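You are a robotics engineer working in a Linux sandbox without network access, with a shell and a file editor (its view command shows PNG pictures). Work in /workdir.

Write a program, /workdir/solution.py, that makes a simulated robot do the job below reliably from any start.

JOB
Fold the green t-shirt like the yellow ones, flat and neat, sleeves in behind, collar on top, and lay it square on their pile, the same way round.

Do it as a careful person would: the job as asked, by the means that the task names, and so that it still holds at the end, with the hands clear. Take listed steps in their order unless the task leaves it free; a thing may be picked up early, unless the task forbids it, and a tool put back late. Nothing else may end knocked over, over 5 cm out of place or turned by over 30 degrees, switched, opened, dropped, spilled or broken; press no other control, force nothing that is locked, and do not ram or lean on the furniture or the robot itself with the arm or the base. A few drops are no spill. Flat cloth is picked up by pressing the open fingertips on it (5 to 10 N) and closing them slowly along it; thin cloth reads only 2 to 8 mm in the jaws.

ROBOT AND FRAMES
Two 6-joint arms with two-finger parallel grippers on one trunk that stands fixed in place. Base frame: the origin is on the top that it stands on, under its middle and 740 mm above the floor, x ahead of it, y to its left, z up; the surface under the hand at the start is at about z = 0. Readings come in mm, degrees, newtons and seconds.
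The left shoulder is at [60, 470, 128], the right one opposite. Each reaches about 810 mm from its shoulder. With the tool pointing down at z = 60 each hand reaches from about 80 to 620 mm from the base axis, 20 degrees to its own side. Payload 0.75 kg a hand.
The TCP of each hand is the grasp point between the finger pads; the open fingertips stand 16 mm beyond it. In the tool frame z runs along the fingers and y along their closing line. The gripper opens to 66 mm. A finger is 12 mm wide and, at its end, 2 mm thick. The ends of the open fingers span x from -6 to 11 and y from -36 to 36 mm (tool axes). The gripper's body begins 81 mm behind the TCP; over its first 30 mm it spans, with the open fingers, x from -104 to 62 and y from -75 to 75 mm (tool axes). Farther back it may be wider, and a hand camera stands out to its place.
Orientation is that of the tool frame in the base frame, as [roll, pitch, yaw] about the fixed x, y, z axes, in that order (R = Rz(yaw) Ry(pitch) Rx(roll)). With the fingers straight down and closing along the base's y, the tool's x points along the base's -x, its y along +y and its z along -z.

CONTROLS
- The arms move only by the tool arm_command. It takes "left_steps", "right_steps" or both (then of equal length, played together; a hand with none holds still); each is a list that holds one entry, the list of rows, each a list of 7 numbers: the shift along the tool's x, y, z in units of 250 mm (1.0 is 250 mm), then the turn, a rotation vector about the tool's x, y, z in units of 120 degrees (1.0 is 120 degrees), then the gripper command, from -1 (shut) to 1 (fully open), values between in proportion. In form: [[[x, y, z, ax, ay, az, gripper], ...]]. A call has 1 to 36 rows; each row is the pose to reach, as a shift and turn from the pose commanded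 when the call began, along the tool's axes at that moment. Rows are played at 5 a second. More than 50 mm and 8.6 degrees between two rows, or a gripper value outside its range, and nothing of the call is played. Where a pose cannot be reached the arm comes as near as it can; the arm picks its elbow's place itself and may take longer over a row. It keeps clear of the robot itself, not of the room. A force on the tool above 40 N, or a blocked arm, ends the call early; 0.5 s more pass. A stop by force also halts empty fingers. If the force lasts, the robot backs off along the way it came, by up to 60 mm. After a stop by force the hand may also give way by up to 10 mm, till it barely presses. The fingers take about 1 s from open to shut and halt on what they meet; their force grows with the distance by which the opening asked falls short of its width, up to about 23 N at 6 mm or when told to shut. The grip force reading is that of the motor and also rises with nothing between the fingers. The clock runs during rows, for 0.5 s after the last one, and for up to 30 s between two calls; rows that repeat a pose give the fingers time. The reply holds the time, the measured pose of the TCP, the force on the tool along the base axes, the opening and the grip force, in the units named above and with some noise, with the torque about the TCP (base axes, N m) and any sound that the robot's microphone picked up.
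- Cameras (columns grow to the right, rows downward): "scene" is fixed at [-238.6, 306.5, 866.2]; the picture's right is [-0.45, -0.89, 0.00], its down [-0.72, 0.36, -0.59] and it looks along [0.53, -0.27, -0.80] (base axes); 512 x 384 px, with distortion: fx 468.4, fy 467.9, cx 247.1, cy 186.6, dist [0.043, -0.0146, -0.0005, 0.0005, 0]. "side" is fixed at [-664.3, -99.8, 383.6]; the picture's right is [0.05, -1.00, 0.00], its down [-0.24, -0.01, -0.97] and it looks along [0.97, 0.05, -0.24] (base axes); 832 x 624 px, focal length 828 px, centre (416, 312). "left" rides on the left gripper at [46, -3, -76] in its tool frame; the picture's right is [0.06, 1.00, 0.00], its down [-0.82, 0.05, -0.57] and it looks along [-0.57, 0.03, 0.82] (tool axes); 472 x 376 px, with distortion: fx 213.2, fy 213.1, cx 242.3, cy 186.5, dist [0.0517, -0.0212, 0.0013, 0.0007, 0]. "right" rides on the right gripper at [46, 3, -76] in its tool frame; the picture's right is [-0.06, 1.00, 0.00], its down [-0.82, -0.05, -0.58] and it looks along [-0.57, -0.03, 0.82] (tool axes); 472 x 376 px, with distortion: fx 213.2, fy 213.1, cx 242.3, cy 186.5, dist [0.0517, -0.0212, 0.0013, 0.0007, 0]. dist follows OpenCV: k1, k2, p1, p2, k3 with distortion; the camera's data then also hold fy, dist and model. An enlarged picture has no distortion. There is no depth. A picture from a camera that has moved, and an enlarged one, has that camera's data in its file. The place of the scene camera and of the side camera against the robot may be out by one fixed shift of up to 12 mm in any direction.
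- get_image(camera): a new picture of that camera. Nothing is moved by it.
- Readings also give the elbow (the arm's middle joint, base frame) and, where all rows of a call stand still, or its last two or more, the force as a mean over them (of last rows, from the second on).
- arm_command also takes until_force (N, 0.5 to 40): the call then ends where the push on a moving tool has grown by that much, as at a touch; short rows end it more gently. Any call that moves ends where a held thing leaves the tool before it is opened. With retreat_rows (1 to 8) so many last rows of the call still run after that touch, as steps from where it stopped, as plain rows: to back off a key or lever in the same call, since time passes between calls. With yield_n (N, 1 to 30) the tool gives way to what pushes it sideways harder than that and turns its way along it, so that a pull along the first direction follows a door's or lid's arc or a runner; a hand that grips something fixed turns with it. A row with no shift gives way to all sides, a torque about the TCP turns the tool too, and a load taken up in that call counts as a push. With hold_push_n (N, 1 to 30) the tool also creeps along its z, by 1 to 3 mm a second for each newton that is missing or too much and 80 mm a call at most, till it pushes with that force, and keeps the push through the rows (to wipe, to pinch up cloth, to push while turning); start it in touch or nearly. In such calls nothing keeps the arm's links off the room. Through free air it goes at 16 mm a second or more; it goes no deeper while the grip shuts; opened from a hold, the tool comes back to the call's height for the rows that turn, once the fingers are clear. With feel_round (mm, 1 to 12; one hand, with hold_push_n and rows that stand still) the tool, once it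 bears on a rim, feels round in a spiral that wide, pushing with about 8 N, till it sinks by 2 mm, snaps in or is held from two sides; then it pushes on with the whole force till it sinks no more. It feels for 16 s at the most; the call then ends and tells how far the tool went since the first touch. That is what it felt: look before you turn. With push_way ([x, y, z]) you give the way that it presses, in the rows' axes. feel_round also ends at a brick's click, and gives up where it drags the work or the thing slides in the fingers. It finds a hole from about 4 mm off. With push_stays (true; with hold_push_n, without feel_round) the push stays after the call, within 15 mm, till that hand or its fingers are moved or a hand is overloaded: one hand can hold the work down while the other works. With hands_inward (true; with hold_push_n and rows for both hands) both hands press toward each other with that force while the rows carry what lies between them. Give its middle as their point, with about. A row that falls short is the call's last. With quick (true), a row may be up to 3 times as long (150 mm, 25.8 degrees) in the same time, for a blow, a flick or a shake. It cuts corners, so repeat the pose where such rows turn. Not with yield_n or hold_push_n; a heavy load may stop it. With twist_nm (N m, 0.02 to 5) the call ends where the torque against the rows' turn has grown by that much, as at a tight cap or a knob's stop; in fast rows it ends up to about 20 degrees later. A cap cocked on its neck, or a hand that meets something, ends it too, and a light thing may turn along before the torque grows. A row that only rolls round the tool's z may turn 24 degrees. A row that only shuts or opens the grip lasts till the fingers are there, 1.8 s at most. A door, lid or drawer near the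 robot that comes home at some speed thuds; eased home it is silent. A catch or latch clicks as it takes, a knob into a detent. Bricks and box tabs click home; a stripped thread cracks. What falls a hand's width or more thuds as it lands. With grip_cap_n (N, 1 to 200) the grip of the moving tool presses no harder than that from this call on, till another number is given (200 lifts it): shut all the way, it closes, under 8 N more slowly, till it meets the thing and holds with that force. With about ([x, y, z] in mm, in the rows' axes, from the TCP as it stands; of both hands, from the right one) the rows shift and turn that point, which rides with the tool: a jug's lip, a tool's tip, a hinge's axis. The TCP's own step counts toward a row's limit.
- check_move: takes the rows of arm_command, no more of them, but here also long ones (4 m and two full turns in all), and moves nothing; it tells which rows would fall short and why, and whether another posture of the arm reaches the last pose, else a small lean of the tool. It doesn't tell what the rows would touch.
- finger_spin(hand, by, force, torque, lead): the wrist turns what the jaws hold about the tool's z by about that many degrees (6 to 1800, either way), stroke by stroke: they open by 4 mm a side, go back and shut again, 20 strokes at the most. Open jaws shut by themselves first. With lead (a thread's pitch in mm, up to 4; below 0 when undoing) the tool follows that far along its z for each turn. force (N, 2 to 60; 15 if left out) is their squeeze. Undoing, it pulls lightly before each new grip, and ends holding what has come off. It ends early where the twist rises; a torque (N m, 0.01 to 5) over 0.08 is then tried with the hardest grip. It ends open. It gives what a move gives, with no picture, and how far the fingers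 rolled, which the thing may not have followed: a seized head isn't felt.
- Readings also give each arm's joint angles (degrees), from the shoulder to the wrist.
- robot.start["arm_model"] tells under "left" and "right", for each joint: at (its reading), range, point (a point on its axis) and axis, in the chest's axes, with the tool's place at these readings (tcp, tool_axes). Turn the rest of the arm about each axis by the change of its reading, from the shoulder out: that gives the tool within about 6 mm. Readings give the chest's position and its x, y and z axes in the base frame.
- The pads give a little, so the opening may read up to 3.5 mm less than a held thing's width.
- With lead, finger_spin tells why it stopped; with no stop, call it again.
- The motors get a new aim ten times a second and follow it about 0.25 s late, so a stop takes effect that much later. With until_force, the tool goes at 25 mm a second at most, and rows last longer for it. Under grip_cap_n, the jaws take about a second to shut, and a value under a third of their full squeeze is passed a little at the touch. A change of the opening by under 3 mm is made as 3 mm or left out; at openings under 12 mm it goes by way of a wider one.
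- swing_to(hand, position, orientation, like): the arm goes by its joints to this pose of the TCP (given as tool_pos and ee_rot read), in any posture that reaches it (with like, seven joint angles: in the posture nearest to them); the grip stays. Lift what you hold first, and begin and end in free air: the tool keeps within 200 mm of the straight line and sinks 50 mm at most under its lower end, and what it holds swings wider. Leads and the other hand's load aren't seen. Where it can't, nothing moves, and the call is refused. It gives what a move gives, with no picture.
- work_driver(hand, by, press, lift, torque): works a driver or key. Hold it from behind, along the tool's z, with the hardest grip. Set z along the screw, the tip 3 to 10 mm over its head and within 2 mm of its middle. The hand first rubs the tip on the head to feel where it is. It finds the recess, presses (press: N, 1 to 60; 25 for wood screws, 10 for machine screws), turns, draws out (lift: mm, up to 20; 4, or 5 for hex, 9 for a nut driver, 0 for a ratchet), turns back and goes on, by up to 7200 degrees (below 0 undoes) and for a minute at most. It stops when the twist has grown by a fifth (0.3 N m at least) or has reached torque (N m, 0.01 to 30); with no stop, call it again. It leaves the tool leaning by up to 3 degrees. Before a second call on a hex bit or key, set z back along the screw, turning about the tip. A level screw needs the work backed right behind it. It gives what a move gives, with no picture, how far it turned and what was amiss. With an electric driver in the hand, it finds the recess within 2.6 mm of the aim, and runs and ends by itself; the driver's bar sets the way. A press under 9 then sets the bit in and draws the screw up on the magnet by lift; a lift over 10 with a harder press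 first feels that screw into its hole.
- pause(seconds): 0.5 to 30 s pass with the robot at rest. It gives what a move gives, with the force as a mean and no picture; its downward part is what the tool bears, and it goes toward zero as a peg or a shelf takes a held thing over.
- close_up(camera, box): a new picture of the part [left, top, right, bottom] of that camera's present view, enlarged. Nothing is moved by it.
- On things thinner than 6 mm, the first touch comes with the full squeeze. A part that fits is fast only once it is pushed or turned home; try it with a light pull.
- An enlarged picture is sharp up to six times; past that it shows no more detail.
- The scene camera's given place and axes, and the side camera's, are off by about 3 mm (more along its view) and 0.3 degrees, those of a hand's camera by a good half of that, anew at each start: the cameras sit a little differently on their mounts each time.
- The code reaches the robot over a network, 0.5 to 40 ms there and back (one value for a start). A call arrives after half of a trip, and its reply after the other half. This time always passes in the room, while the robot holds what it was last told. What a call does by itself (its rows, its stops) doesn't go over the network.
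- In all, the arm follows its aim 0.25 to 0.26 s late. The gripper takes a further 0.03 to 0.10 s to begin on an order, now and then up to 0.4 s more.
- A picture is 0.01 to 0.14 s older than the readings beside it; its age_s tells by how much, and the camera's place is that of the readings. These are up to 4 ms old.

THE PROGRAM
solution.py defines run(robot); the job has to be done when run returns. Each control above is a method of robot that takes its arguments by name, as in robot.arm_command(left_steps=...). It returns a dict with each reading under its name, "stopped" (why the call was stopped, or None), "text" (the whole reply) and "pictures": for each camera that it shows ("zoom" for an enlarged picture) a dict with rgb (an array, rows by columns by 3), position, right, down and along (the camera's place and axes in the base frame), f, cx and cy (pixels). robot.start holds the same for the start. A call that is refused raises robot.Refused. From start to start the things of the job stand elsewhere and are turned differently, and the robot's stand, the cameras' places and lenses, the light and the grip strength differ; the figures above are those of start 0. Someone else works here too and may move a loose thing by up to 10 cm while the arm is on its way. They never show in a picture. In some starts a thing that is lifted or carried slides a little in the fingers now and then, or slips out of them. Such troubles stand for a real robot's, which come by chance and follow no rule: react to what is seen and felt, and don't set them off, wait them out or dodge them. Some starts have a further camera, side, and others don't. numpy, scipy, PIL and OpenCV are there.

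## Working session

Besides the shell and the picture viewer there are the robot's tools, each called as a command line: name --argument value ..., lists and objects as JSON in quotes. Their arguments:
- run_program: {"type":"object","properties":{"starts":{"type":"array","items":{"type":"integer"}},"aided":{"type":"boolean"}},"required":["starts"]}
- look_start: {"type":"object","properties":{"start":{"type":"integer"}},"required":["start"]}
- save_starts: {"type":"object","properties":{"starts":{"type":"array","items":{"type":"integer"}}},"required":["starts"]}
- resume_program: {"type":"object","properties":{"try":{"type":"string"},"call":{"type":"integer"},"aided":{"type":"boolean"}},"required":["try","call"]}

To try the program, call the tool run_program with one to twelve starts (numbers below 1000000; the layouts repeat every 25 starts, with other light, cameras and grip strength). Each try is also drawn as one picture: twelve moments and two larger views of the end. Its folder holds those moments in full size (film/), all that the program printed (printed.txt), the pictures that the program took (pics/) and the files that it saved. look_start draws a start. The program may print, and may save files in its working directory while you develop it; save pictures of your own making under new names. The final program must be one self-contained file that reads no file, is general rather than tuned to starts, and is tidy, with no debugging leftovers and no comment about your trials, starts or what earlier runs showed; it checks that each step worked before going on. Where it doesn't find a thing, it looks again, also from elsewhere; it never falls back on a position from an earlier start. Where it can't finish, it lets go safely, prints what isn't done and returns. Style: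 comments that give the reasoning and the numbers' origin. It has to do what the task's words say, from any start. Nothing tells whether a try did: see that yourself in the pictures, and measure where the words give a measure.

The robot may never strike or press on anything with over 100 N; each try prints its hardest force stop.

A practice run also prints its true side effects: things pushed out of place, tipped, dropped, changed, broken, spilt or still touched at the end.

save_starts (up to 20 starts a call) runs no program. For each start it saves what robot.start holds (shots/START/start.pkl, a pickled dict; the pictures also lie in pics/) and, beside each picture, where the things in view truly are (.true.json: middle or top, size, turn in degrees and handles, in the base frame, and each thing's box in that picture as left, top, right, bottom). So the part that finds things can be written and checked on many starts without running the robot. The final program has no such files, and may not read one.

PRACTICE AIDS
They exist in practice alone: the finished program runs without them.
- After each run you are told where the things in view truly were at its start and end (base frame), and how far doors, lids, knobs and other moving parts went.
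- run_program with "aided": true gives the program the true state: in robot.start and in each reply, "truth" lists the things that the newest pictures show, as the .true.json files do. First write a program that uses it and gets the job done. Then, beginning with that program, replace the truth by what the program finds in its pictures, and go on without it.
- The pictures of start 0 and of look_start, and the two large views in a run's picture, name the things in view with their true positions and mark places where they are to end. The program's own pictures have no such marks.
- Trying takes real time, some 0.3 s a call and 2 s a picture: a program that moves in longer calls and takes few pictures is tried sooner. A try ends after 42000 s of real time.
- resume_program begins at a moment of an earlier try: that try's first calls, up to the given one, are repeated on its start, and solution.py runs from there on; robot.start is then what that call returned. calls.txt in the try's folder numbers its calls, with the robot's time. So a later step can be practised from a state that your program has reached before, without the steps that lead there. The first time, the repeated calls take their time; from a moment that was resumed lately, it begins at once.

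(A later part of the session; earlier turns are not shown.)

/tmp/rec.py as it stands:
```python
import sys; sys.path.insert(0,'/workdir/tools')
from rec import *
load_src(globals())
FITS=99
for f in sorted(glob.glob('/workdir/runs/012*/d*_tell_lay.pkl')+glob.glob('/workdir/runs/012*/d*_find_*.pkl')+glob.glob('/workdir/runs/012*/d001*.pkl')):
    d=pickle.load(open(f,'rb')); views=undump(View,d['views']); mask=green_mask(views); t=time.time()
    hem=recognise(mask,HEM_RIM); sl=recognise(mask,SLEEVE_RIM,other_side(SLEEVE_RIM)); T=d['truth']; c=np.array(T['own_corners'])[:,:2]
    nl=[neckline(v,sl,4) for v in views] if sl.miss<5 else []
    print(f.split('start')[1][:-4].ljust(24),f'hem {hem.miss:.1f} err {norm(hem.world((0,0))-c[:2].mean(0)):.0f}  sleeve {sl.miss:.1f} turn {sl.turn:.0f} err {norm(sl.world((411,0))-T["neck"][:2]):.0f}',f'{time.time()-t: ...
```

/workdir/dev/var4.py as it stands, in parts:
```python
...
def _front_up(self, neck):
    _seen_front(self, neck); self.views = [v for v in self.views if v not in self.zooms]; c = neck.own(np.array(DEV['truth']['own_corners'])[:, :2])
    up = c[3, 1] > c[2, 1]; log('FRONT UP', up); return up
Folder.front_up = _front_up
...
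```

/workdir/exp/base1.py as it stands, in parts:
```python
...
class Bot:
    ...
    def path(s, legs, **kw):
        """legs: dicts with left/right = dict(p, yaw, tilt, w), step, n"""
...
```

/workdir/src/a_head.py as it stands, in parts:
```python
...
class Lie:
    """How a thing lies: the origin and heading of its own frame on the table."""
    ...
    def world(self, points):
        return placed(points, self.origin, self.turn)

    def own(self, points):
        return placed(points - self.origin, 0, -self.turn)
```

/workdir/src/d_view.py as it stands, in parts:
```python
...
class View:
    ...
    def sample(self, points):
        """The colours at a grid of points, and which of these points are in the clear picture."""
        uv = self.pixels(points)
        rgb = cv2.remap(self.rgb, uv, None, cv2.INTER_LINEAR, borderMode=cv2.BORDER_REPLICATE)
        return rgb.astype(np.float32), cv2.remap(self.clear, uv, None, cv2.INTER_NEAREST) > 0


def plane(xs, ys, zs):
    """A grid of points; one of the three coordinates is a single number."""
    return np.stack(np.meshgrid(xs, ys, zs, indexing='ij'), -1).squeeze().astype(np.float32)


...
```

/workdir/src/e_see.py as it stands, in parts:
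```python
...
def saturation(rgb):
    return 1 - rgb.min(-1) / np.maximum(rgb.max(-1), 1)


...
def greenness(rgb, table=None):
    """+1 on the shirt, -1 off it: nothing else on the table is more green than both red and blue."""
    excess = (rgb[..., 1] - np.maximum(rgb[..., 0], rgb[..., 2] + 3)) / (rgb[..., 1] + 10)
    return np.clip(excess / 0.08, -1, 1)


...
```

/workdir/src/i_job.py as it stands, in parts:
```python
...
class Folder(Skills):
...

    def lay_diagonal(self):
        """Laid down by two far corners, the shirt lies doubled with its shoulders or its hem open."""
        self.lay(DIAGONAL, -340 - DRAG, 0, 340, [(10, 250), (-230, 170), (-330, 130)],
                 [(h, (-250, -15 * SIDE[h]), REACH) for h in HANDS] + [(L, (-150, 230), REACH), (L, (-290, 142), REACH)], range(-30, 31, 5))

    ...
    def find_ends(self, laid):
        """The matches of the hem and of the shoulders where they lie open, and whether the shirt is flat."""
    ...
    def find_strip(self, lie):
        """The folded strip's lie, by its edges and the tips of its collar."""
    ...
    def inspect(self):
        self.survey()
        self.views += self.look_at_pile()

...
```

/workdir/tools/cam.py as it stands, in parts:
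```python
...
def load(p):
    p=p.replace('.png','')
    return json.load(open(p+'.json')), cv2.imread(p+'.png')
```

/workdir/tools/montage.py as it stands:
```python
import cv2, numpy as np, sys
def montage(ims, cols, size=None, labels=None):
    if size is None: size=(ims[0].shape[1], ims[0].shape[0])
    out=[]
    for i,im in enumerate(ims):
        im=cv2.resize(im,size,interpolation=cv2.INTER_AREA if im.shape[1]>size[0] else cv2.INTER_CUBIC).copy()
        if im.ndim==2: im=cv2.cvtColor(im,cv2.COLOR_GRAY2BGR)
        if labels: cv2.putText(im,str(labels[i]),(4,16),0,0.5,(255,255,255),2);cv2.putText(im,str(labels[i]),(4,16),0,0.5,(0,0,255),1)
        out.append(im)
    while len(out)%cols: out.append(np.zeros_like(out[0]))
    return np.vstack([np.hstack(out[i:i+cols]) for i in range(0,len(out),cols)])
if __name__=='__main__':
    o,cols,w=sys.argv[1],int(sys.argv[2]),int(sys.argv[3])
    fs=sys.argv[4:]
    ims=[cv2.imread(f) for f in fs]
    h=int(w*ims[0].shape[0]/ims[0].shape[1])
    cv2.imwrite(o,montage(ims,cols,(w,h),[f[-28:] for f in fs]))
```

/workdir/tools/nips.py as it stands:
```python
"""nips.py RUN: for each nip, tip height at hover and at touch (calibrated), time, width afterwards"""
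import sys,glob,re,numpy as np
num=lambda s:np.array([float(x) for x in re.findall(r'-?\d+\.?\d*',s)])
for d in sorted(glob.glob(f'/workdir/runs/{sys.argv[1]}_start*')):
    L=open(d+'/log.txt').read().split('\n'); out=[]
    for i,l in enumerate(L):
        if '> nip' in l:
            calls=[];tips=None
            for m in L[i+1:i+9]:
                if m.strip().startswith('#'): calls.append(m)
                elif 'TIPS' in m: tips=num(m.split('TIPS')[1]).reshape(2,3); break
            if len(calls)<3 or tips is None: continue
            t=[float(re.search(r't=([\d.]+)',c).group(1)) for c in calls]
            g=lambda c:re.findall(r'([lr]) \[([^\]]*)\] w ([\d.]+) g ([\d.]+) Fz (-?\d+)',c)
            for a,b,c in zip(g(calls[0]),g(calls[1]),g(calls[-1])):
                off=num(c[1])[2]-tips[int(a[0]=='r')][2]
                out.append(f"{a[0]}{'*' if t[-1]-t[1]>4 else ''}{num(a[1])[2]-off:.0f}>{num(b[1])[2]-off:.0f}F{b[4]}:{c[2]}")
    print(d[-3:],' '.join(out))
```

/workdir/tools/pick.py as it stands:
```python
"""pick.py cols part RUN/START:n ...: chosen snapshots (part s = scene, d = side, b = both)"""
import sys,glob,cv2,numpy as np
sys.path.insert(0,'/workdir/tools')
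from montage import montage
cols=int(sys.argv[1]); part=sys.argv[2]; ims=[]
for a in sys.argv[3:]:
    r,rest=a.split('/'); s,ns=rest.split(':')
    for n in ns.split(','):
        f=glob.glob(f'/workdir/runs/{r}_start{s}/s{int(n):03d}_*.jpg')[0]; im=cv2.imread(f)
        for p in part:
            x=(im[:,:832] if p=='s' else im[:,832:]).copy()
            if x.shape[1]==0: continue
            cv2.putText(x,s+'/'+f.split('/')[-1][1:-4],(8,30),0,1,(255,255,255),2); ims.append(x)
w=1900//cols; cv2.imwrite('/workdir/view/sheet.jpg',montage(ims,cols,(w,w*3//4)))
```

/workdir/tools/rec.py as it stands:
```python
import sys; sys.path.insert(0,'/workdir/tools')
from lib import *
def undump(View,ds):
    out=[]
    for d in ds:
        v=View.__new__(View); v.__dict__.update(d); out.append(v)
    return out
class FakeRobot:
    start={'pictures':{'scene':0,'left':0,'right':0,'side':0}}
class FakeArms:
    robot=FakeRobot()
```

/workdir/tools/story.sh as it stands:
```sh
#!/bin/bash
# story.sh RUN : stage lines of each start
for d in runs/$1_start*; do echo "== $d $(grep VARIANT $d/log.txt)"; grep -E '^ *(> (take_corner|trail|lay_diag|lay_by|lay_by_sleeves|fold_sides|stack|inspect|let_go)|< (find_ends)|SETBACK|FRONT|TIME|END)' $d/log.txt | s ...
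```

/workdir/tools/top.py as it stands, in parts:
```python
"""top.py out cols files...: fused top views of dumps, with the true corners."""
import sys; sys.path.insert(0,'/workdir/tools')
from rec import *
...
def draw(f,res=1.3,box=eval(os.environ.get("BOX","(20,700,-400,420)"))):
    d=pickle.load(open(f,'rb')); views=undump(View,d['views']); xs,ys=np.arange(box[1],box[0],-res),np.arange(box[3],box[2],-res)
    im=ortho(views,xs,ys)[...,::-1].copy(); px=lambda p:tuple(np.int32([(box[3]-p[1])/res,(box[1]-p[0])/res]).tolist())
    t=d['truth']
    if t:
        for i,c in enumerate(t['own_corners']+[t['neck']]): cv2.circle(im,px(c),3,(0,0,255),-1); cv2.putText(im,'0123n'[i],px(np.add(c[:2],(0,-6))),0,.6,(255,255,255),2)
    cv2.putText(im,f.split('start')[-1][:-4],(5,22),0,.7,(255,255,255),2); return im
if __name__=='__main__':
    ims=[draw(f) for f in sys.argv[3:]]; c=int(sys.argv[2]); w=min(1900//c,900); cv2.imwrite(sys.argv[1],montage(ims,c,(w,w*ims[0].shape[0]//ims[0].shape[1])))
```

run_program --starts '[405,406,407,408,409,411,412,415,416,418,420,421]' --aided true

```text
start 405: the program ran to its end; ended at 231 s after 196 calls; force stops 0; side effects: none; picture: runs/014_start405/film.png
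truly, at the start (base frame, mm): green t-shirt middle [165.0, 165.0, 22.0], its own corners (two of the hem, then the upper outer ends) [[184.0, 112.0, 3.0], [160.0, 169.0, 2.0], [230.0, 191.0, 1.0], [47.0, 132.0, 2.0]], the middle of its top edge [135.0, 214.0, 2.0], 22% lying open; shallow washing basket middle [450.0, 420.0, 35.0], turned -90.0 degrees; folded yellow t-shirt middle [78.0, -233.0, 31.0], turned -68.0 degrees; folded yellow t-shirt middle [75.0, -231.0, 10.0], turned -70.0 degrees
truly, at the end (base frame, mm): green t-shirt middle [70.0, -244.0, 51.0], its own corners (two of the hem, then the upper outer ends) [[155.0, -155.0, 46.0], [166.0, -326.0, 2.0], [193.0, -285.0, 45.0], [120.0, -265.0, 50.0]], the middle of its top edge [146.0, -161.0, 51.0], 31% lying open; shallow washing basket middle [450.0, 420.0, 35.0], turned -90.0 degrees; folded yellow t-shirt middle [78.0, -233.0, 31.0], turned -68.0 degrees

start 406: the program ran to its end; ended at 290 s after 234 calls; force stops 0; side effects: none; picture: runs/014_start406/film.png
truly, at the start (base frame, mm): green t-shirt middle [141.0, 182.0, 22.0], its own corners (two of the hem, then the upper outer ends) [[167.0, 133.0, 3.0], [135.0, 186.0, 2.0], [202.0, 218.0, 1.0], [28.0, 133.0, 2.0]], the middle of its top edge [104.0, 226.0, 2.0], 22% lying open; shallow washing basket middle [500.0, 470.0, 35.0], turned -90.0 degrees; folded yellow t-shirt middle [111.0, -215.0, 31.0], turned -67.0 degrees; folded yellow t-shirt middle [108.0, -213.0, 10.0], turned -70.0 degrees
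truly, at the end (base frame, mm): green t-shirt middle [313.0, 80.0, 5.0], its own corners (two of the hem, then the upper outer ends) [[228.0, 345.0, 9.0], [43.0, 98.0, 13.0], [284.0, -91.0, 1.0], [495.0, 129.0, 1.0]], the middle of its top edge [474.0, -33.0, 2.0], 91% lying open; folded yellow t-shirt middle [108.0, -213.0, 10.0], turned -70.0 degrees; folded yellow t-shirt middle [111.0, -215.0, 31.0], turned -67.0 degrees; shallow washing basket middle [500.0, 470.0, 35.0], turned -90.0 degrees

start 407: the program ran to its end; ended at 322 s after 269 calls; force stops 0; side effects: school tee is still touched; picture: runs/014_start407/film.png
truly, at the start (base frame, mm): green t-shirt middle [94.0, 193.0, 22.0], its own corners (two of the hem, then the upper outer ends) [[110.0, 140.0, 3.0], [89.0, 198.0, 2.0], [160.0, 217.0, 1.0], [-26.0, 166.0, 2.0]], the middle of its top edge [66.0, 244.0, 2.0], 22% lying open; shallow washing basket middle [450.0, 520.0, 35.0], turned -90.0 degrees; folded yellow t-shirt middle [105.0, -251.0, 31.0], turned -107.0 degrees; folded yellow t-shirt middle [103.0, -247.0, 10.0], turned -110.0 degrees
truly, at the end (base frame, mm): green t-shirt middle [371.0, 51.0, 57.0], its own corners (two of the hem, then the upper outer ends) [[137.0, 62.0, 2.0], [182.0, 160.0, 117.0], [480.0, 4.0, 21.0], [382.0, -134.0, 3.0]], the middle of its top edge [565.0, 9.0, 61.0], 48% lying open

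start 408: the program ran to its end; ended at 213 s after 179 calls; force stops 0; side effects: none; picture: runs/014_start408/film.png
truly, at the start (base frame, mm): green t-shirt middle [147.0, 140.0, 22.0], its own corners (two of the hem, then the upper outer ends) [[150.0, 84.0, 3.0], [143.0, 146.0, 2.0], [217.0, 147.0, 1.0], [24.0, 141.0, 2.0]], the middle of its top edge [131.0, 195.0, 2.0], 22% lying open; shallow washing basket middle [500.0, 470.0, 35.0], turned -90.0 degrees; folded yellow t-shirt middle [144.0, -177.0, 31.0], turned -99.0 degrees; folded yellow t-shirt middle [143.0, -179.0, 10.0], turned -102.0 degrees
truly, at the end (base frame, mm): green t-shirt middle [146.0, -173.0, 47.0], its own corners (two of the hem, then the upper outer ends) [[266.0, -103.0, 26.0], [166.0, -273.0, 8.0], [160.0, -320.0, 1.0], [255.0, -124.0, 44.0]], the middle of its top edge [265.0, -153.0, 42.0], 37% lying open; folded yellow t-shirt middle [144.0, -177.0, 31.0], turned -99.0 degrees; shallow washing basket middle [500.0, 470.0, 35.0], turned -90.0 degrees; folded yellow t-shirt middle [143.0, -179.0, 10.0], turned -102.0 degrees

start 409: the program ran to its end; ended at 281 s after 230 calls; force stops 0; side effects: none; picture: runs/014_start409/film.png
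truly, at the start (base frame, mm): green t-shirt middle [164.0, 206.0, 22.0], its own corners (two of the hem, then the upper outer ends) [[165.0, 150.0, 3.0], [160.0, 212.0, 2.0], [234.0, 211.0, 1.0], [41.0, 211.0, 2.0]], the middle of its top edge [150.0, 262.0, 2.0], 22% lying open; shallow washing basket middle [450.0, 520.0, 35.0], turned -90.0 degrees; folded yellow t-shirt middle [166.0, -239.0, 31.0], turned -94.0 degrees; folded yellow t-shirt middle [164.0, -239.0, 10.0], turned -97.0 degrees
truly, at the end (base frame, mm): green t-shirt middle [163.0, -221.0, 59.0], its own corners (two of the hem, then the upper outer ends) [[243.0, -189.0, 44.0], [205.0, -263.0, 48.0], [231.0, -243.0, 56.0], [238.0, -235.0, 43.0]], the middle of its top edge [286.0, -220.0, 43.0], 30% lying open; folded yellow t-shirt middle [166.0, -239.0, 31.0], turned -94.0 degrees; folded yellow t-shirt middle [164.0, -239.0, 10.0], turned -97.0 degrees; shallow washing basket middle [450.0, 520.0, 35.0], turned -90.0 degrees

start 411: the program ran to its end; ended at 319 s after 265 calls; force stops 0; side effects: none; picture: runs/014_start411/film.png
truly, at the start (base frame, mm): green t-shirt middle [219.0, 147.0, 22.0], its own corners (two of the hem, then the upper outer ends) [[229.0, 93.0, 3.0], [215.0, 153.0, 2.0], [287.0, 164.0, 1.0], [97.0, 133.0, 2.0]], the middle of its top edge [197.0, 200.0, 2.0], 22% lying open; shallow washing basket middle [500.0, 420.0, 35.0], turned -90.0 degrees; folded yellow t-shirt middle [153.0, -191.0, 31.0], turned -72.0 degrees; folded yellow t-shirt middle [152.0, -184.0, 10.0], turned -75.0 degrees
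truly, at the end (base frame, mm): green t-shirt middle [137.0, -163.0, 49.0], its own corners (two of the hem, then the upper outer ends) [[170.0, -145.0, 43.0], [185.0, -168.0, 46.0], [222.0, -216.0, 45.0], [173.0, -61.0, 1.0]], the middle of its top edge [281.0, -133.0, 48.0], 38% lying open; folded yellow t-shirt middle [153.0, -191.0, 31.0], turned -72.0 degrees; shallow washing basket middle [500.0, 420.0, 35.0], turned -90.0 degrees; folded yellow t-shirt middle [152.0, -184.0, 10.0], turned -75.0 degrees

start 412: the program ran to its end; ended at 273 s after 231 calls; force stops 0; side effects: none; picture: runs/014_start412/film.png
truly, at the start (base frame, mm): green t-shirt middle [195.0, 180.0, 22.0], its own corners (two of the hem, then the upper outer ends) [[223.0, 132.0, 3.0], [189.0, 183.0, 2.0], [253.0, 219.0, 1.0], [85.0, 124.0, 2.0]], the middle of its top edge [155.0, 222.0, 2.0], 22% lying open; shallow washing basket middle [500.0, 470.0, 35.0], turned -90.0 degrees; folded yellow t-shirt middle [179.0, -202.0, 31.0], turned -105.0 degrees; folded yellow t-shirt middle [177.0, -199.0, 10.0], turned -108.0 degrees
truly, at the end (base frame, mm): green t-shirt middle [184.0, -192.0, 54.0], its own corners (two of the hem, then the upper outer ends) [[274.0, -127.0, 29.0], [188.0, -304.0, 34.0], [249.0, -243.0, 43.0], [299.0, -141.0, 26.0]], the middle of its top edge [291.0, -218.0, 43.0], 33% lying open; folded yellow t-shirt middle [179.0, -202.0, 31.0], turned -105.0 degrees; folded yellow t-shirt middle [177.0, -199.0, 10.0], turned -108.0 degrees; shallow washing basket middle [500.0, 470.0, 35.0], turned -90.0 degrees

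start 415: the program ran to its end; ended at 293 s after 228 calls; force stops 0; side effects: school tee is still touched; picture: runs/014_start415/film.png
truly, at the start (base frame, mm): green t-shirt middle [143.0, 202.0, 22.0], its own corners (two of the hem, then the upper outer ends) [[184.0, 165.0, 3.0], [136.0, 203.0, 2.0], [186.0, 257.0, 1.0], [55.0, 115.0, 2.0]], the middle of its top edge [92.0, 229.0, 2.0], 21% lying open; shallow washing basket middle [500.0, 470.0, 35.0], turned -90.0 degrees; folded yellow t-shirt middle [101.0, -222.0, 31.0], turned -91.0 degrees; folded yellow t-shirt middle [99.0, -220.0, 10.0], turned -94.0 degrees
truly, at the end (base frame, mm): green t-shirt middle [159.0, 139.0, 58.0], its own corners (two of the hem, then the upper outer ends) [[167.0, 248.0, 19.0], [88.0, 241.0, 248.0], [202.0, 190.0, 1.0], [201.0, 82.0, 1.0]], the middle of its top edge [197.0, -36.0, 22.0], 25% lying open; folded yellow t-shirt middle [101.0, -222.0, 31.0], turned -91.0 degrees; folded yellow t-shirt middle [99.0, -220.0, 10.0], turned -94.0 degrees
Setback: stopped in row 1 (right hand): the held thing left the tool; the commanded pose is now the measured one

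start 416: the program ran to its end; ended at 227 s after 196 calls; force stops 0; side effects: school tee is still touched; picture: runs/014_start416/film.png
truly, at the start (base frame, mm): green t-shirt middle [200.0, 2.0, 22.0], its own corners (two of the hem, then the upper outer ends) [[218.0, -50.0, 3.0], [195.0, 7.0, 2.0], [266.0, 28.0, 1.0], [81.0, -28.0, 2.0]], the middle of its top edge [171.0, 52.0, 2.0], 22% lying open; shallow washing basket middle [500.0, 370.0, 35.0], turned -90.0 degrees; folded yellow t-shirt middle [134.0, -237.0, 31.0], turned -109.0 degrees; folded yellow t-shirt middle [132.0, -231.0, 10.0], turned -111.0 degrees
truly, at the end (base frame, mm): green t-shirt middle [119.0, -217.0, 46.0], its own corners (two of the hem, then the upper outer ends) [[202.0, -139.0, 32.0], [134.0, -306.0, 50.0], [107.0, -357.0, 1.0], [242.0, -190.0, 43.0]], the middle of its top edge [257.0, -214.0, 43.0], 40% lying open; shallow washing basket middle [500.0, 370.0, 35.0], turned -90.0 degrees; folded yellow t-shirt middle [134.0, -237.0, 31.0], turned -109.0 degrees; folded yellow t-shirt middle [132.0, -231.0, 10.0], turned -111.0 degrees

start 418: the program ran to its end; ended at 250 s after 211 calls; force stops 0; side effects: none; picture: runs/014_start418/film.png
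truly, at the start (base frame, mm): green t-shirt middle [205.0, 216.0, 22.0], its own corners (two of the hem, then the upper outer ends) [[233.0, 168.0, 3.0], [199.0, 219.0, 2.0], [263.0, 255.0, 1.0], [95.0, 161.0, 2.0]], the middle of its top edge [165.0, 258.0, 2.0], 22% lying open; folded yellow t-shirt middle [206.0, -258.0, 31.0], turned -96.0 degrees; shallow washing basket middle [500.0, 470.0, 35.0], turned -90.0 degrees; folded yellow t-shirt middle [204.0, -260.0, 10.0], turned -99.0 degrees
truly, at the end (base frame, mm): green t-shirt middle [201.0, -250.0, 56.0], its own corners (two of the hem, then the upper outer ends) [[295.0, -247.0, 45.0], [263.0, -304.0, 46.0], [250.0, -257.0, 64.0], [281.0, -287.0, 49.0]], the middle of its top edge [323.0, -252.0, 43.0], 29% lying open; folded yellow t-shirt middle [205.0, -258.0, 31.0], turned -96.0 degrees; folded yellow t-shirt middle [204.0, -260.0, 10.0], turned -99.0 degrees; shallow washing basket middle [500.0, 470.0, 35.0], turned -90.0 degrees

start 420: the program ran to its end; ended at 289 s after 220 calls; force stops 0; side effects: school tee is still touched; picture: runs/014_start420/film.png
truly, at the start (base frame, mm): green t-shirt middle [178.0, 128.0, 22.0], its own corners (two of the hem, then the upper outer ends) [[208.0, 81.0, 3.0], [172.0, 131.0, 2.0], [235.0, 169.0, 1.0], [70.0, 69.0, 2.0]], the middle of its top edge [137.0, 169.0, 2.0], 22% lying open; shallow washing basket middle [450.0, 420.0, 35.0], turned -90.0 degrees; folded yellow t-shirt middle [150.0, -204.0, 31.0], turned -62.0 degrees; folded yellow t-shirt middle [146.0, -205.0, 10.0], turned -64.0 degrees
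truly, at the end (base frame, mm): green t-shirt middle [216.0, 132.0, 8.0], its own corners (two of the hem, then the upper outer ends) [[147.0, 355.0, 2.0], [29.0, 280.0, 1.0], [312.0, 69.0, 5.0], [212.0, -1.0, 1.0]], the middle of its top edge [342.0, -10.0, 2.0], 52% lying open; folded yellow t-shirt middle [150.0, -204.0, 31.0], turned -62.0 degrees; folded yellow t-shirt middle [146.0, -205.0, 10.0], turned -64.0 degrees; shallow washing basket middle [450.0, 420.0, 35.0], turned -90.0 degrees

start 421: the program ran to its end; ended at 267 s after 213 calls; force stops 0; side effects: school tee is still touched; picture: runs/014_start421/film.png
truly, at the start (base frame, mm): green t-shirt middle [83.0, 192.0, 22.0], its own corners (two of the hem, then the upper outer ends) [[116.0, 147.0, 3.0], [76.0, 195.0, 2.0], [137.0, 236.0, 1.0], [-21.0, 125.0, 2.0]], the middle of its top edge [39.0, 230.0, 2.0], 22% lying open; shallow washing basket middle [450.0, 470.0, 35.0], turned -90.0 degrees; folded yellow t-shirt middle [116.0, -195.0, 31.0], turned -88.0 degrees; folded yellow t-shirt middle [114.0, -191.0, 10.0], turned -91.0 degrees
truly, at the end (base frame, mm): green t-shirt middle [519.0, -78.0, 12.0], its own corners (two of the hem, then the upper outer ends) [[579.0, 184.0, 7.0], [404.0, -39.0, 10.0], [548.0, -225.0, 46.0], [357.0, 20.0, 1.0]], the middle of its top edge [507.0, -161.0, 2.0], 37% lying open; shallow washing basket middle [450.0, 470.0, 35.0], turned -90.0 degrees; folded yellow t-shirt middle [116.0, -195.0, 31.0], turned -88.0 degrees
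```

```bash
cd /workdir; sed -i 's/lay_diag|lay_by|/lay_diag|lay_by|lay_by_sleeves|/' tools/story.sh; sh tools/story.sh 014 2>&1 | sed 's/take_corner t=[0-9]*|//g; s/trail t=[0-9]*/tr/g; s/lay_diagonal/D/g; s/FRONT UP /F/g'; python3 tools/nips.py 014; grep -h "ZOOM" runs/014*/log.txt | head -3
```

```text
== runs/014_start405 VARIANT 90.0 0.0 17.0 taut 15.0 sleeves False again False hem first True
ends (-,-)|tr|tr|D t=106|ends ((3 m2.5),-)|lay_by14 t=122|ends ((-11 m2.0),(-10 m1.8),True)|FTrue|fold_sides t=155|stack t=187|inspect t=218|END 231.2 5407.308300495148|
== runs/014_start406 VARIANT 90.0 110.0 17.0 taut 25.0 sleeves True again False hem first False
ends (-,-)|tr|tr|D t=107|ends (-,-)|tr|D t=160|ends (-,(-144 m3.8))|FFalse|lay_by_sleeves t=184|D t=196|ends (-,-)|tr|D t=250|ends ((2 m2.0),-)|lay_by14 t=266|TIME UP|END 289.8 6303.609551906586|
== runs/014_start407 VARIANT 0.0 0.0 30.0 taut 35.0 sleeves False again True hem first True
ends (-,-)|tr|tr|D t=110|ends (-,(-130 m3.9))|FFalse|lay_by369 t=132|ends ((-30 m6.2),(-39 m3.5))|FTrue|lay_by14 t=167|ends ((-50 m6.4),(-40 m4.5))|FTrue|lay_by369 t=202|ends ((-33 m1.2),(-45 m3.0))|FTrue|lay_by14 t=234|ends ((-46 m2.0),(-47 m4.5))|FTrue|lay_by369 t=269|ends ((-33 m2.6),(-29 m2.1),True)|FTrue|fold_sides t=302|TIME UP|END 321.9 6371.0373368263245|
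== runs/014_start408 VARIANT 90.0 110.0 30.0 taut 25.0 sleeves False again False hem first False
ends (-,-)|tr|D t=81|ends (-,(145 m2.7))|FFalse|lay_by369 t=102|ends ((-25 m6.0),(-25 m3.7),True)|FTrue|fold_sides t=137|stack t=169|inspect t=200|END 213.0 4247.208058357239|
== runs/014_start409 VARIANT 90.0 0.0 17.0 taut 15.0 sleeves True again True hem first True
ends (-,-)|tr|D t=81|ends (-,(138 m2.0))|FFalse|lay_by_sleeves t=104|D t=117|ends ((-9 m1.4),-)|lay_by14 t=136|ends ((-38 m1.6),(-40 m2.0),True)|FTrue|lay_by369 t=170|ends ((-34 m1.1),(-38 m0.9),True)|FTrue|fold_sides t=204|stack t=237|inspect t=268|END 281.1 5263.635902166367|
== runs/014_start411 VARIANT 0.0 110.0 17.0 taut 25.0 sleeves False again True hem first False
ends (-,-)|tr|D t=82|ends (-,(137 m3.4))|FFalse|lay_by369 t=104|ends ((-28 m4.9),(-26 m4.2))|FTrue|lay_by369 t=137|ends ((-31 m3.1),(-24 m3.4))|FTrue|lay_by14 t=173|ends ((-19 m3.7),(-19 m2.2),True)|FTrue|lay_by369 t=210|ends ((-21 m2.7),(-22 m1.9),True)|FTrue|fold_sides t=246|stack t=277|inspect t=307|END 318.6 5954.574984550476|
== runs/014_start412 VARIANT 90.0 0.0 30.0 taut 35.0 sleeves False again False hem first True
ends (-,-)|tr|tr|D t=107|ends (-,(-139 m2.0))|FFalse|lay_by369 t=128|ends ((-12 m5.3),(-25 m4.0))|FTrue|lay_by14 t=163|ends ((-11 m6.1),(-9 m2.4),True)|FTrue|fold_sides t=198|stack t=230|inspect t=261|END 273.2 5928.005753517151|
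== runs/014_start415 VARIANT 90.0 110.0 30.0 taut 25.0 sleeves True again False hem first False
ends (-,-)|tr|SETBACK stopped in row 1 (right hand): the held thing left t|let_go t=85|ends (-,-)|tr|D t=136|ends (-,-)|tr|D t=193|ends (-,-)|tr|D t=247|ends (-,-)|tr|TIME UP|END 292.4 6347.111821651459|
== runs/014_start416 VARIANT 0.0 0.0 17.0 taut 15.0 sleeves False again False hem first True
ends (-,-)|tr|D t=79|ends (-,(126 m3.2))|FFalse|lay_by369 t=100|ends ((-16 m8.5),(-13 m3.2),True)|FTrue|fold_sides t=153|stack t=185|inspect t=216|END 226.8 5364.553480148315|
== runs/014_start418 VARIANT 90.0 110.0 17.0 taut 25.0 sleeves False again False hem first False
ends (-,-)|tr|tr|D t=108|ends ((-5 m1.3),-)|lay_by14 t=127|ends ((-14 m1.6),(-13 m2.7),True)|FTrue|fold_sides t=175|stack t=207|inspect t=238|END 249.9 5675.656856775284|
== runs/014_start420 VARIANT 90.0 0.0 30.0 taut 35.0 sleeves True again True hem first True
ends (-,-)|tr|D t=104|ends (-,(139 m3.1))|FFalse|lay_by_sleeves t=126|D t=143|ends ((5 m1.0),-)|lay_by14 t=161|ends ((-18 m5.7),(-16 m2.7),True)|FTrue|lay_by369 t=199|ends ((-31 m3.3),(-35 m1.3),True)|FTrue|fold_sides t=263|TIME UP|END 288.7 6345.864294290543|
== runs/014_start421 VARIANT 0.0 110.0 30.0 taut 25.0 sleeves False again False hem first False
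ends (-,-)|tr|tr|D t=110|ends (-,-)|tr|D t=164|ends (-,(-134 m2.9))|FFalse|lay_by369 t=189|ends ((61 m5.4),(153 m3.9))|FFalse|tr|D t=256|TIME UP|END 267.1 6345.652947664261|
405 l18>3F13:1.9 r7>1F10:3.2 l16>1F3:3.0 l19>2F4:2.5 r22>3F10:2.3 l19>2F9:3.4 r2>2F3:4.2 l21>3F13:4.8 r15>6F8:4.8
406 l16>3F16:2.8 r13>2F13:3.2 l14>6F6:3.8 r21>9F15:2.6 l14>4F6:5.8 l18>3F14:3.4 r19>5F11:3.5 l18>1F12:3.2 r17>4F6:3.6 l17>3F12:3.1 r19>4F12:1.8
407 l17>4F16:1.7 r15>2F12:3.5 l17>3F10:3.2 l15>3F12:2.3 r6>4F2:4.3 l20>2F18:3.5 r15>3F5:2.0 l16>4F6:2.9 r17>2F3:2.6 l21>4F20:2.6 r13>2F5:2.3 l17>4F10:3.5 r19>2F6:1.7 l18>2F17:2.6 r16>5F3:2.0
408 l20>6F19:2.6 r18>1F6:2.6 l14>7F3:2.0 r19>0F9:2.3 l21>3F9:4.0 r18>2F3:2.6 l21>5F18:3.3 r12>4F6:3.0
409 l17>4F13:2.4 r18>3F11:2.7 l20>8F15:3.7 r15>4F6:3.7 l18>5F17:3.1 r20>5F10:3.4 l16>6F9:2.0 r19>3F12:2.0 l16>4F12:2.4 r20>5F15:3.4 l20>5F16:3.1 r16>7F8:3.7
411 l18>2F12:3.2 r16>4F8:2.0 l16>1F2:2.4 r18>4F12:2.0 l17>4F8:2.6 r20>4F13:2.4 l20>2F12:3.2 r16>4F11:1.9 l19>2F4:2.6 r19>4F13:2.0 l18>2F10:1.9 r15>4F11:3.7 l21>7F11:3.6 r18>6F12:3.9
412 l20>5F18:1.8 r14>2F4:2.8 l16>6F6:4.2 l14>4F11:1.8 r23>6F12:3.8 l21>2F21:3.1 r18>1F4:3.1 l19>5F12:3.1 r10>2F11:2.1 l21>5F17:3.8 r16>3F5:3.8
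415 l*20>7F20:3.2 r19>3F11:0.0 l*13>5F9:4.0 r24>5F8:3.6 l16>8F15:2.9 r*27>3F13:2.2 l*15>7F9:4.0 r26>3F8:3.6 l*18>5F16:3.2
416 l20>2F6:3.1 r28>4F16:2.1 l*4>4F4:3.1 r*28>4F14:0.0 r26>3F13:2.1 l21>1F4:2.5 r22>4F7:2.3 l27>6F15:3.8 r25>5F12:4.8
418 l17>5F15:1.9 r16>4F8:4.3 l17>4F13:3.1 l19>5F10:3.7 r19>4F14:0.3 r20>4F13:2.2 l16>4F10:1.9 r19>7F14:3.7 l20>6F16:5.3 r15>6F10:4.0
420 l*18>2F7:3.9 r*18>5F10:0.1 r*25>5F15:3.1 l*15>7F10:3.9 r*24>4F17:3.7 l*17>2F9:3.2 r*26>5F14:2.3 l*16>3F6:2.4 r*25>4F14:0.0 r*24>5F7:4.4 l*21>1F14:3.0 r*25>6F12:2.6
421 l15>6F16:2.7 r14>4F14:3.9 l17>7F14:3.5 l19>6F13:3.5 r16>5F13:2.3 l13>4F8:2.7 r21>11F14:3.1 r18>7F14:5.9 l4>4F5:3.5
```

```bash
cd /workdir; ls runs/014_start405/film | head -20; python3 - <<'E'
import sys,glob,cv2
sys.path.insert(0,'tools')
from montage import montage
ims=[]
for d in sorted(glob.glob('runs/014_start*')):
    im=cv2.imread(glob.glob(d+'/s*_end.jpg')[0])[:,:832].copy(); cv2.putText(im,d[-3:],(8,30),0,1,(255,255,255),2); ims.append(im)
cv2.imwrite('view/sheet.jpg',montage(ims,3,(633,475)))
E
```

```text
00_0s.png
01_20s.png
02_66s.png
03_81s.png
04_92s.png
05_116s.png
06_132s.png
07_166s.png
08_180s.png
09_205s.png
10_231s.png
11_231s.png
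```

View /workdir/view/sheet.jpg

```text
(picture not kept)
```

```bash
cd /workdir; cat > tools/stages.py <<'E'
"""stages.py RUN [starts]: per start the last flat state, the strip and the end, each in its own frame"""
import sys; sys.path.insert(0,'/workdir/tools')
from top import *
import glob
def framed(f,lie,ar,br,z,res=1.0,marks=True):
    d=pickle.load(open(f,'rb')); views=undump(View,d['views']); xs,ys=np.arange(ar[1],ar[0],-res),np.arange(br[1],br[0],-res)
    g=plane(xs,ys,z); g[...,:2]=lie.world(g[...,:2]); tot=0; W=1e-30
    for v in views:
        rgb,seen=v.sample(g); b=rgb.max(-1); robot=(b<30)|((b<110)&(saturation(rgb)<.3))|(rgb[...,2]>rgb[...,1]); seen&=~(robot&(greenness(rgb)<.5))
        ray=g-np.float32(v.pos); f2=(ray*ray).sum(-1); w=seen*np.float64(v.focal[0]**2*ray[...,2]**4/f2**3)**3; tot=tot+w[...,None]*rgb; W=W+w
    im=np.uint8(np.clip(tot/W[...,None]*1.35,0,255))[...,::-1].copy(); px=lambda p:tuple(np.int32([(br[1]-p[1])/res,(ar[1]-p[0])/res]).tolist())
    t=d['truth']
    if t and marks:
        for i,c in enumerate(t['own_corners']+[t['neck']]): q=lie.own(np.array(c[:2])); cv2.circle(im,px(q),3,(0,0,255),-1); cv2.putText(im,'0123n'[i],px(q+(0,-6)),0,.6,(255,255,255),2)
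    cv2.putText(im,f.split('start')[-1][:8],(5,22),0,.7,(255,255,255),2); return im,px,d
if __name__=='__main__':
  rows=[]
  for d in sorted(glob.glob(f'/workdir/runs/{sys.argv[1]}_start*')):
    if len(sys.argv)>2 and d.split('start')[-1] not in sys.argv[2:]: continue
    fs=sorted(glob.glob(d+'/d*find_strip.pkl'))
    if not fs: continue
    fe=[f for f in sorted(glob.glob(d+'/d*find_ends.pkl')) if f<fs[-1]][-1]; o=pickle.load(open(fe,'rb'))['out']
    a,px,_=framed(fe,Lie(*o[1][1:3]),(-40,460),(-270,270),4,1.1)
    o=pickle.load(open(fs[-1],'rb')); b,px,_=framed(fs[-1],Lie(*(o['out'] or o['args'][0])[1:3]),(-40,460),(-170,170),10,1.1)
    cv2.rectangle(b,px((423,94)),px((0,-94)),(255,0,0),1); row=[a,b]
    fi=sorted(glob.glob(d+'/d*inspect.pkl'))
    if fi:
        p=[pickle.load(open(f,'rb'))['pile'] for f in sorted(glob.glob(d+'/d*.pkl'))]; p=[x for x in p if x][0]
        c,px,_=framed(fi[-1],Lie(np.array(p['centre'][:2]),p['yaw']+90),(-182,182),(-170,170),55,.8); cv2.rectangle(c,px((114,94)),px((-114,-94)),(255,0,0),1); row.append(c)
    else: row.append(np.zeros((455,425,3),np.uint8))
    rows.append(np.hstack([r[:454] for r in row]))
  rows+=[rows[0]*0]*(len(rows)%2); im=np.vstack([np.hstack(rows[i:i+2]) for i in range(0,len(rows),2)])
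  cv2.imwrite('/workdir/view/stages.jpg',cv2.resize(im,(2000,im.shape[0]*2000//im.shape[1]),interpolation=cv2.INTER_AREA))
E
python3 tools/stages.py 014; python3 - <<'E'
import pickle,glob
print(pickle.load(open(glob.glob('/workdir/runs/014_start409/d*inspect.pkl')[0],'rb'))['truth']); print(pickle.load(open(glob.glob('/workdir/runs/014_start409/d*inspect.pkl')[0],'rb'))['pile'])
E
grep -h "^END\|^PILE" runs/014_start{405,408,409,411,412,416,418}/log.txt | cut -c1-520
```

```text
{'name': 'green t-shirt', 'centre': [163.0, -221.0, 59.0], 'corners': [[252.0, -326.0, 62.0], [259.0, -128.0, 47.0], [69.0, -155.0, 53.0], [47.0, -314.0, 50.0]], 'top_z': 88.0, 'own_corners': [[243.0, -189.0, 44.0], [205.0, -263.0, 48.0], [231.0, -243.0, 56.0], [238.0, -235.0, 43.0]], 'lies_open': 0.3, 'neck': [286.0, -220.0, 43.0]}
{'name': 'folded yellow t-shirt', 'centre': [166.0, -239.0, 31.0], 'size': [189.0, 229.0, 21.0], 'yaw': -94.0, 'tilt': 0, 'foot_top_z': [21.0, 42.0]}
PILE {'top': np.float64(31.0), 'heading': 22.61986541748047, 'middle': array([  70., -234.]), 'length': np.float64(220.5446156430565), 'width': np.float64(181.92307748591705)} {'name': 'folded yellow t-shirt', 'centre': [78.0, -233.0, 31.0], 'size': [189.0, 229.0, 21.0], 'yaw': -68.0, 'tilt': 0, 'foot_top_z': [21.0, 42.0]}
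END 231.2 5407.308300495148 {'name': 'green t-shirt', 'centre': [70.0, -244.0, 51.0], 'corners': [[35.0, -359.0, 47.0], [189.0, -332.0, 19.0], [94.0, -100.0, 69.0], [-48.0, -205.0, 57.0]], 'top_z': 87.0, 'own_corners': [[155.0, -155.0, 46.0], [166.0, -326.0, 2.0], [193.0, -285.0, 45.0], [120.0, -265.0, 50.0]], 'lies_open': 0.31, 'neck': [146.0, -161.0, 51.0]}
PILE {'top': np.float64(37.0), 'heading': -8.972625732421875, 'middle': array([ 141., -178.]), 'length': np.float64(216.3486030268576), 'width': np.float64(181.88191309027457)} {'name': 'folded yellow t-shirt', 'centre': [144.0, -177.0, 31.0], 'size': [189.0, 229.0, 21.0], 'yaw': -99.0, 'tilt': 0, 'foot_top_z': [21.0, 42.0]}
END 213.0 4247.208058357239 {'name': 'green t-shirt', 'centre': [146.0, -173.0, 47.0], 'corners': [[172.0, -333.0, 15.0], [245.0, -50.0, 29.0], [67.0, -67.0, 51.0], [32.0, -259.0, 55.0]], 'top_z': 74.0, 'own_corners': [[266.0, -103.0, 26.0], [166.0, -273.0, 8.0], [160.0, -320.0, 1.0], [255.0, -124.0, 44.0]], 'lies_open': 0.37, 'neck': [265.0, -153.0, 42.0]}
PILE {'top': np.float64(37.0), 'heading': -4.635459899902344, 'middle': array([ 162., -239.]), 'length': np.float64(217.21739316026157), 'width': np.float64(179.7219288649383)} {'name': 'folded yellow t-shirt', 'centre': [166.0, -239.0, 31.0], 'size': [189.0, 229.0, 21.0], 'yaw': -94.0, 'tilt': 0, 'foot_top_z': [21.0, 42.0]}
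END 281.1 5263.635902166367 {'name': 'green t-shirt', 'centre': [163.0, -221.0, 59.0], 'corners': [[252.0, -326.0, 62.0], [259.0, -128.0, 47.0], [69.0, -155.0, 53.0], [47.0, -314.0, 50.0]], 'top_z': 88.0, 'own_corners': [[243.0, -189.0, 44.0], [205.0, -263.0, 48.0], [231.0, -243.0, 56.0], [238.0, -235.0, 43.0]], 'lies_open': 0.3, 'neck': [286.0, -220.0, 43.0]}
PILE {'top': np.float64(35.0), 'heading': 18.434946060180664, 'middle': array([ 148., -194.]), 'length': np.float64(220.6971537568323), 'width': np.float64(179.5875485966114)} {'name': 'folded yellow t-shirt', 'centre': [153.0, -191.0, 31.0], 'size': [189.0, 229.0, 21.0], 'yaw': -72.0, 'tilt': 0, 'foot_top_z': [21.0, 42.0]}
END 318.6 5954.574984550476 {'name': 'green t-shirt', 'centre': [137.0, -163.0, 49.0], 'corners': [[67.0, -293.0, 47.0], [277.0, -201.0, 50.0], [153.0, -19.0, 8.0], [13.0, -154.0, 53.0]], 'top_z': 79.0, 'own_corners': [[170.0, -145.0, 43.0], [185.0, -168.0, 46.0], [222.0, -216.0, 45.0], [173.0, -61.0, 1.0]], 'lies_open': 0.38, 'neck': [281.0, -133.0, 48.0]}
PILE {'top': np.float64(35.0), 'heading': -14.420768737792969, 'middle': array([ 171., -199.]), 'length': np.float64(217.64233557357232), 'width': np.float64(184.29705482453932)} {'name': 'folded yellow t-shirt', 'centre': [179.0, -202.0, 31.0], 'size': [189.0, 229.0, 21.0], 'yaw': -105.0, 'tilt': 0, 'foot_top_z': [21.0, 42.0]}
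END 273.2 5928.005753517151 {'name': 'green t-shirt', 'centre': [184.0, -192.0, 54.0], 'corners': [[219.0, -334.0, 43.0], [303.0, -93.0, 73.0], [99.0, -104.0, 48.0], [51.0, -259.0, 51.0]], 'top_z': 88.0, 'own_corners': [[274.0, -127.0, 29.0], [188.0, -304.0, 34.0], [249.0, -243.0, 43.0], [299.0, -141.0, 26.0]], 'lies_open': 0.33, 'neck': [291.0, -218.0, 43.0]}
PILE {'top': np.float64(33.0), 'heading': -19.093490600585938, 'middle': array([ 128., -233.]), 'length': np.float64(215.9388252190364), 'width': np.float64(183.22695001886126)} {'name': 'folded yellow t-shirt', 'centre': [134.0, -237.0, 31.0], 'size': [189.0, 229.0, 21.0], 'yaw': -109.0, 'tilt': 0, 'foot_top_z': [21.0, 42.0]}
END 226.8 5364.553480148315 {'name': 'green t-shirt', 'centre': [119.0, -217.0, 46.0], 'corners': [[189.0, -352.0, 40.0], [235.0, -100.0, 1.0], [42.0, -104.0, 49.0], [-13.0, -281.0, 52.0]], 'top_z': 75.0, 'own_corners': [[202.0, -139.0, 32.0], [134.0, -306.0, 50.0], [107.0, -357.0, 1.0], [242.0, -190.0, 43.0]], 'lies_open': 0.4, 'neck': [257.0, -214.0, 43.0]}
PILE {'top': np.float64(39.0), 'heading': -7.696044921875, 'middle': array([ 200., -254.]), 'length': np.float64(218.89859397212265), 'width': np.float64(179.8923185264536)} {'name': 'folded yellow t-shirt', 'centre': [205.0, -258.0, 31.0], 'size': [189.0, 229.0, 21.0], 'yaw': -96.0, 'tilt': 0, 'foot_top_z': [21.0, 42.0]}
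END 249.9 5675.656856775284 {'name': 'green t-shirt', 'centre': [201.0, -250.0, 56.0], 'corners': [[268.0, -367.0, 45.0], [311.0, -167.0, 58.0], [116.0, -162.0, 48.0], [83.0, -322.0, 66.0]], 'top_z': 80.0, 'own_corners': [[295.0, -247.0, 45.0], [263.0, -304.0, 46.0], [250.0, -257.0, 64.0], [281.0, -287.0, 49.0]], 'lies_open': 0.29, 'neck': [323.0, -252.0, 43.0]}
```

View /workdir/view/stages.jpg

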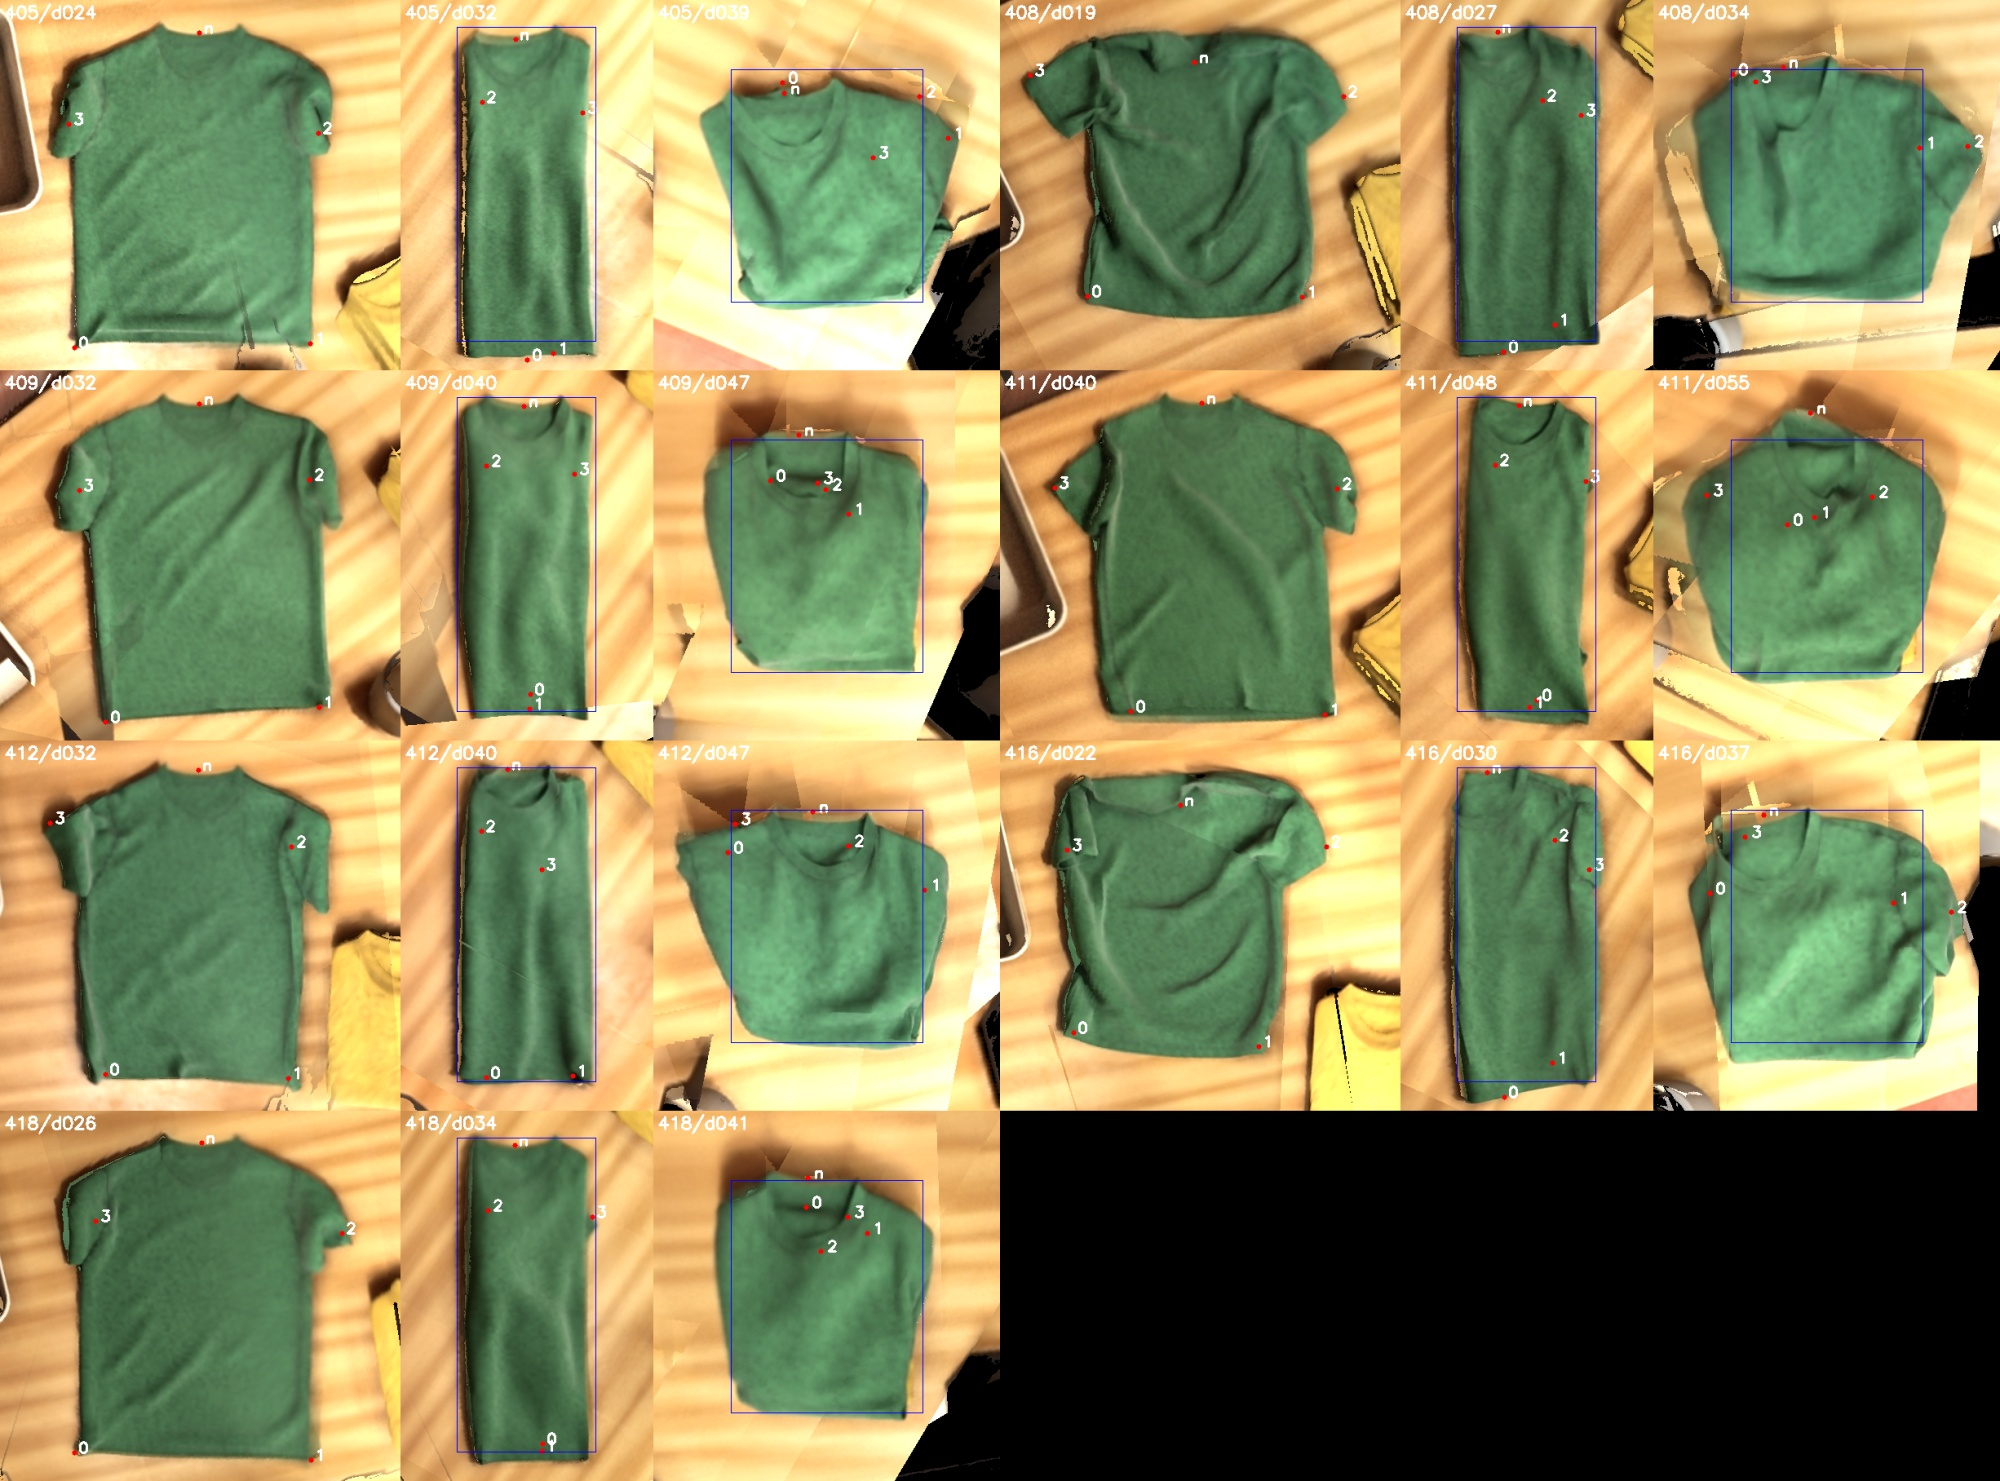

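```bash
cd /workdir; ls runs/014_start409 | grep -E "^s0(4|3[3-9])"; python3 tools/pick.py 4 sd 014/409:41,43,44,45,46 014/418:35,37,38,39,40 014/405:35,36
```

```text
s034_nip.jpg
s036_carry.jpg
s037_fold_sides.jpg
s038_fold_sides.jpg
s039_release.jpg
s041_nip.jpg
s043_stack.jpg
s044_carry.jpg
s045_stack.jpg
s046_release.jpg
s048_end.jpg
```

View /workdir/view/sheet.jpg

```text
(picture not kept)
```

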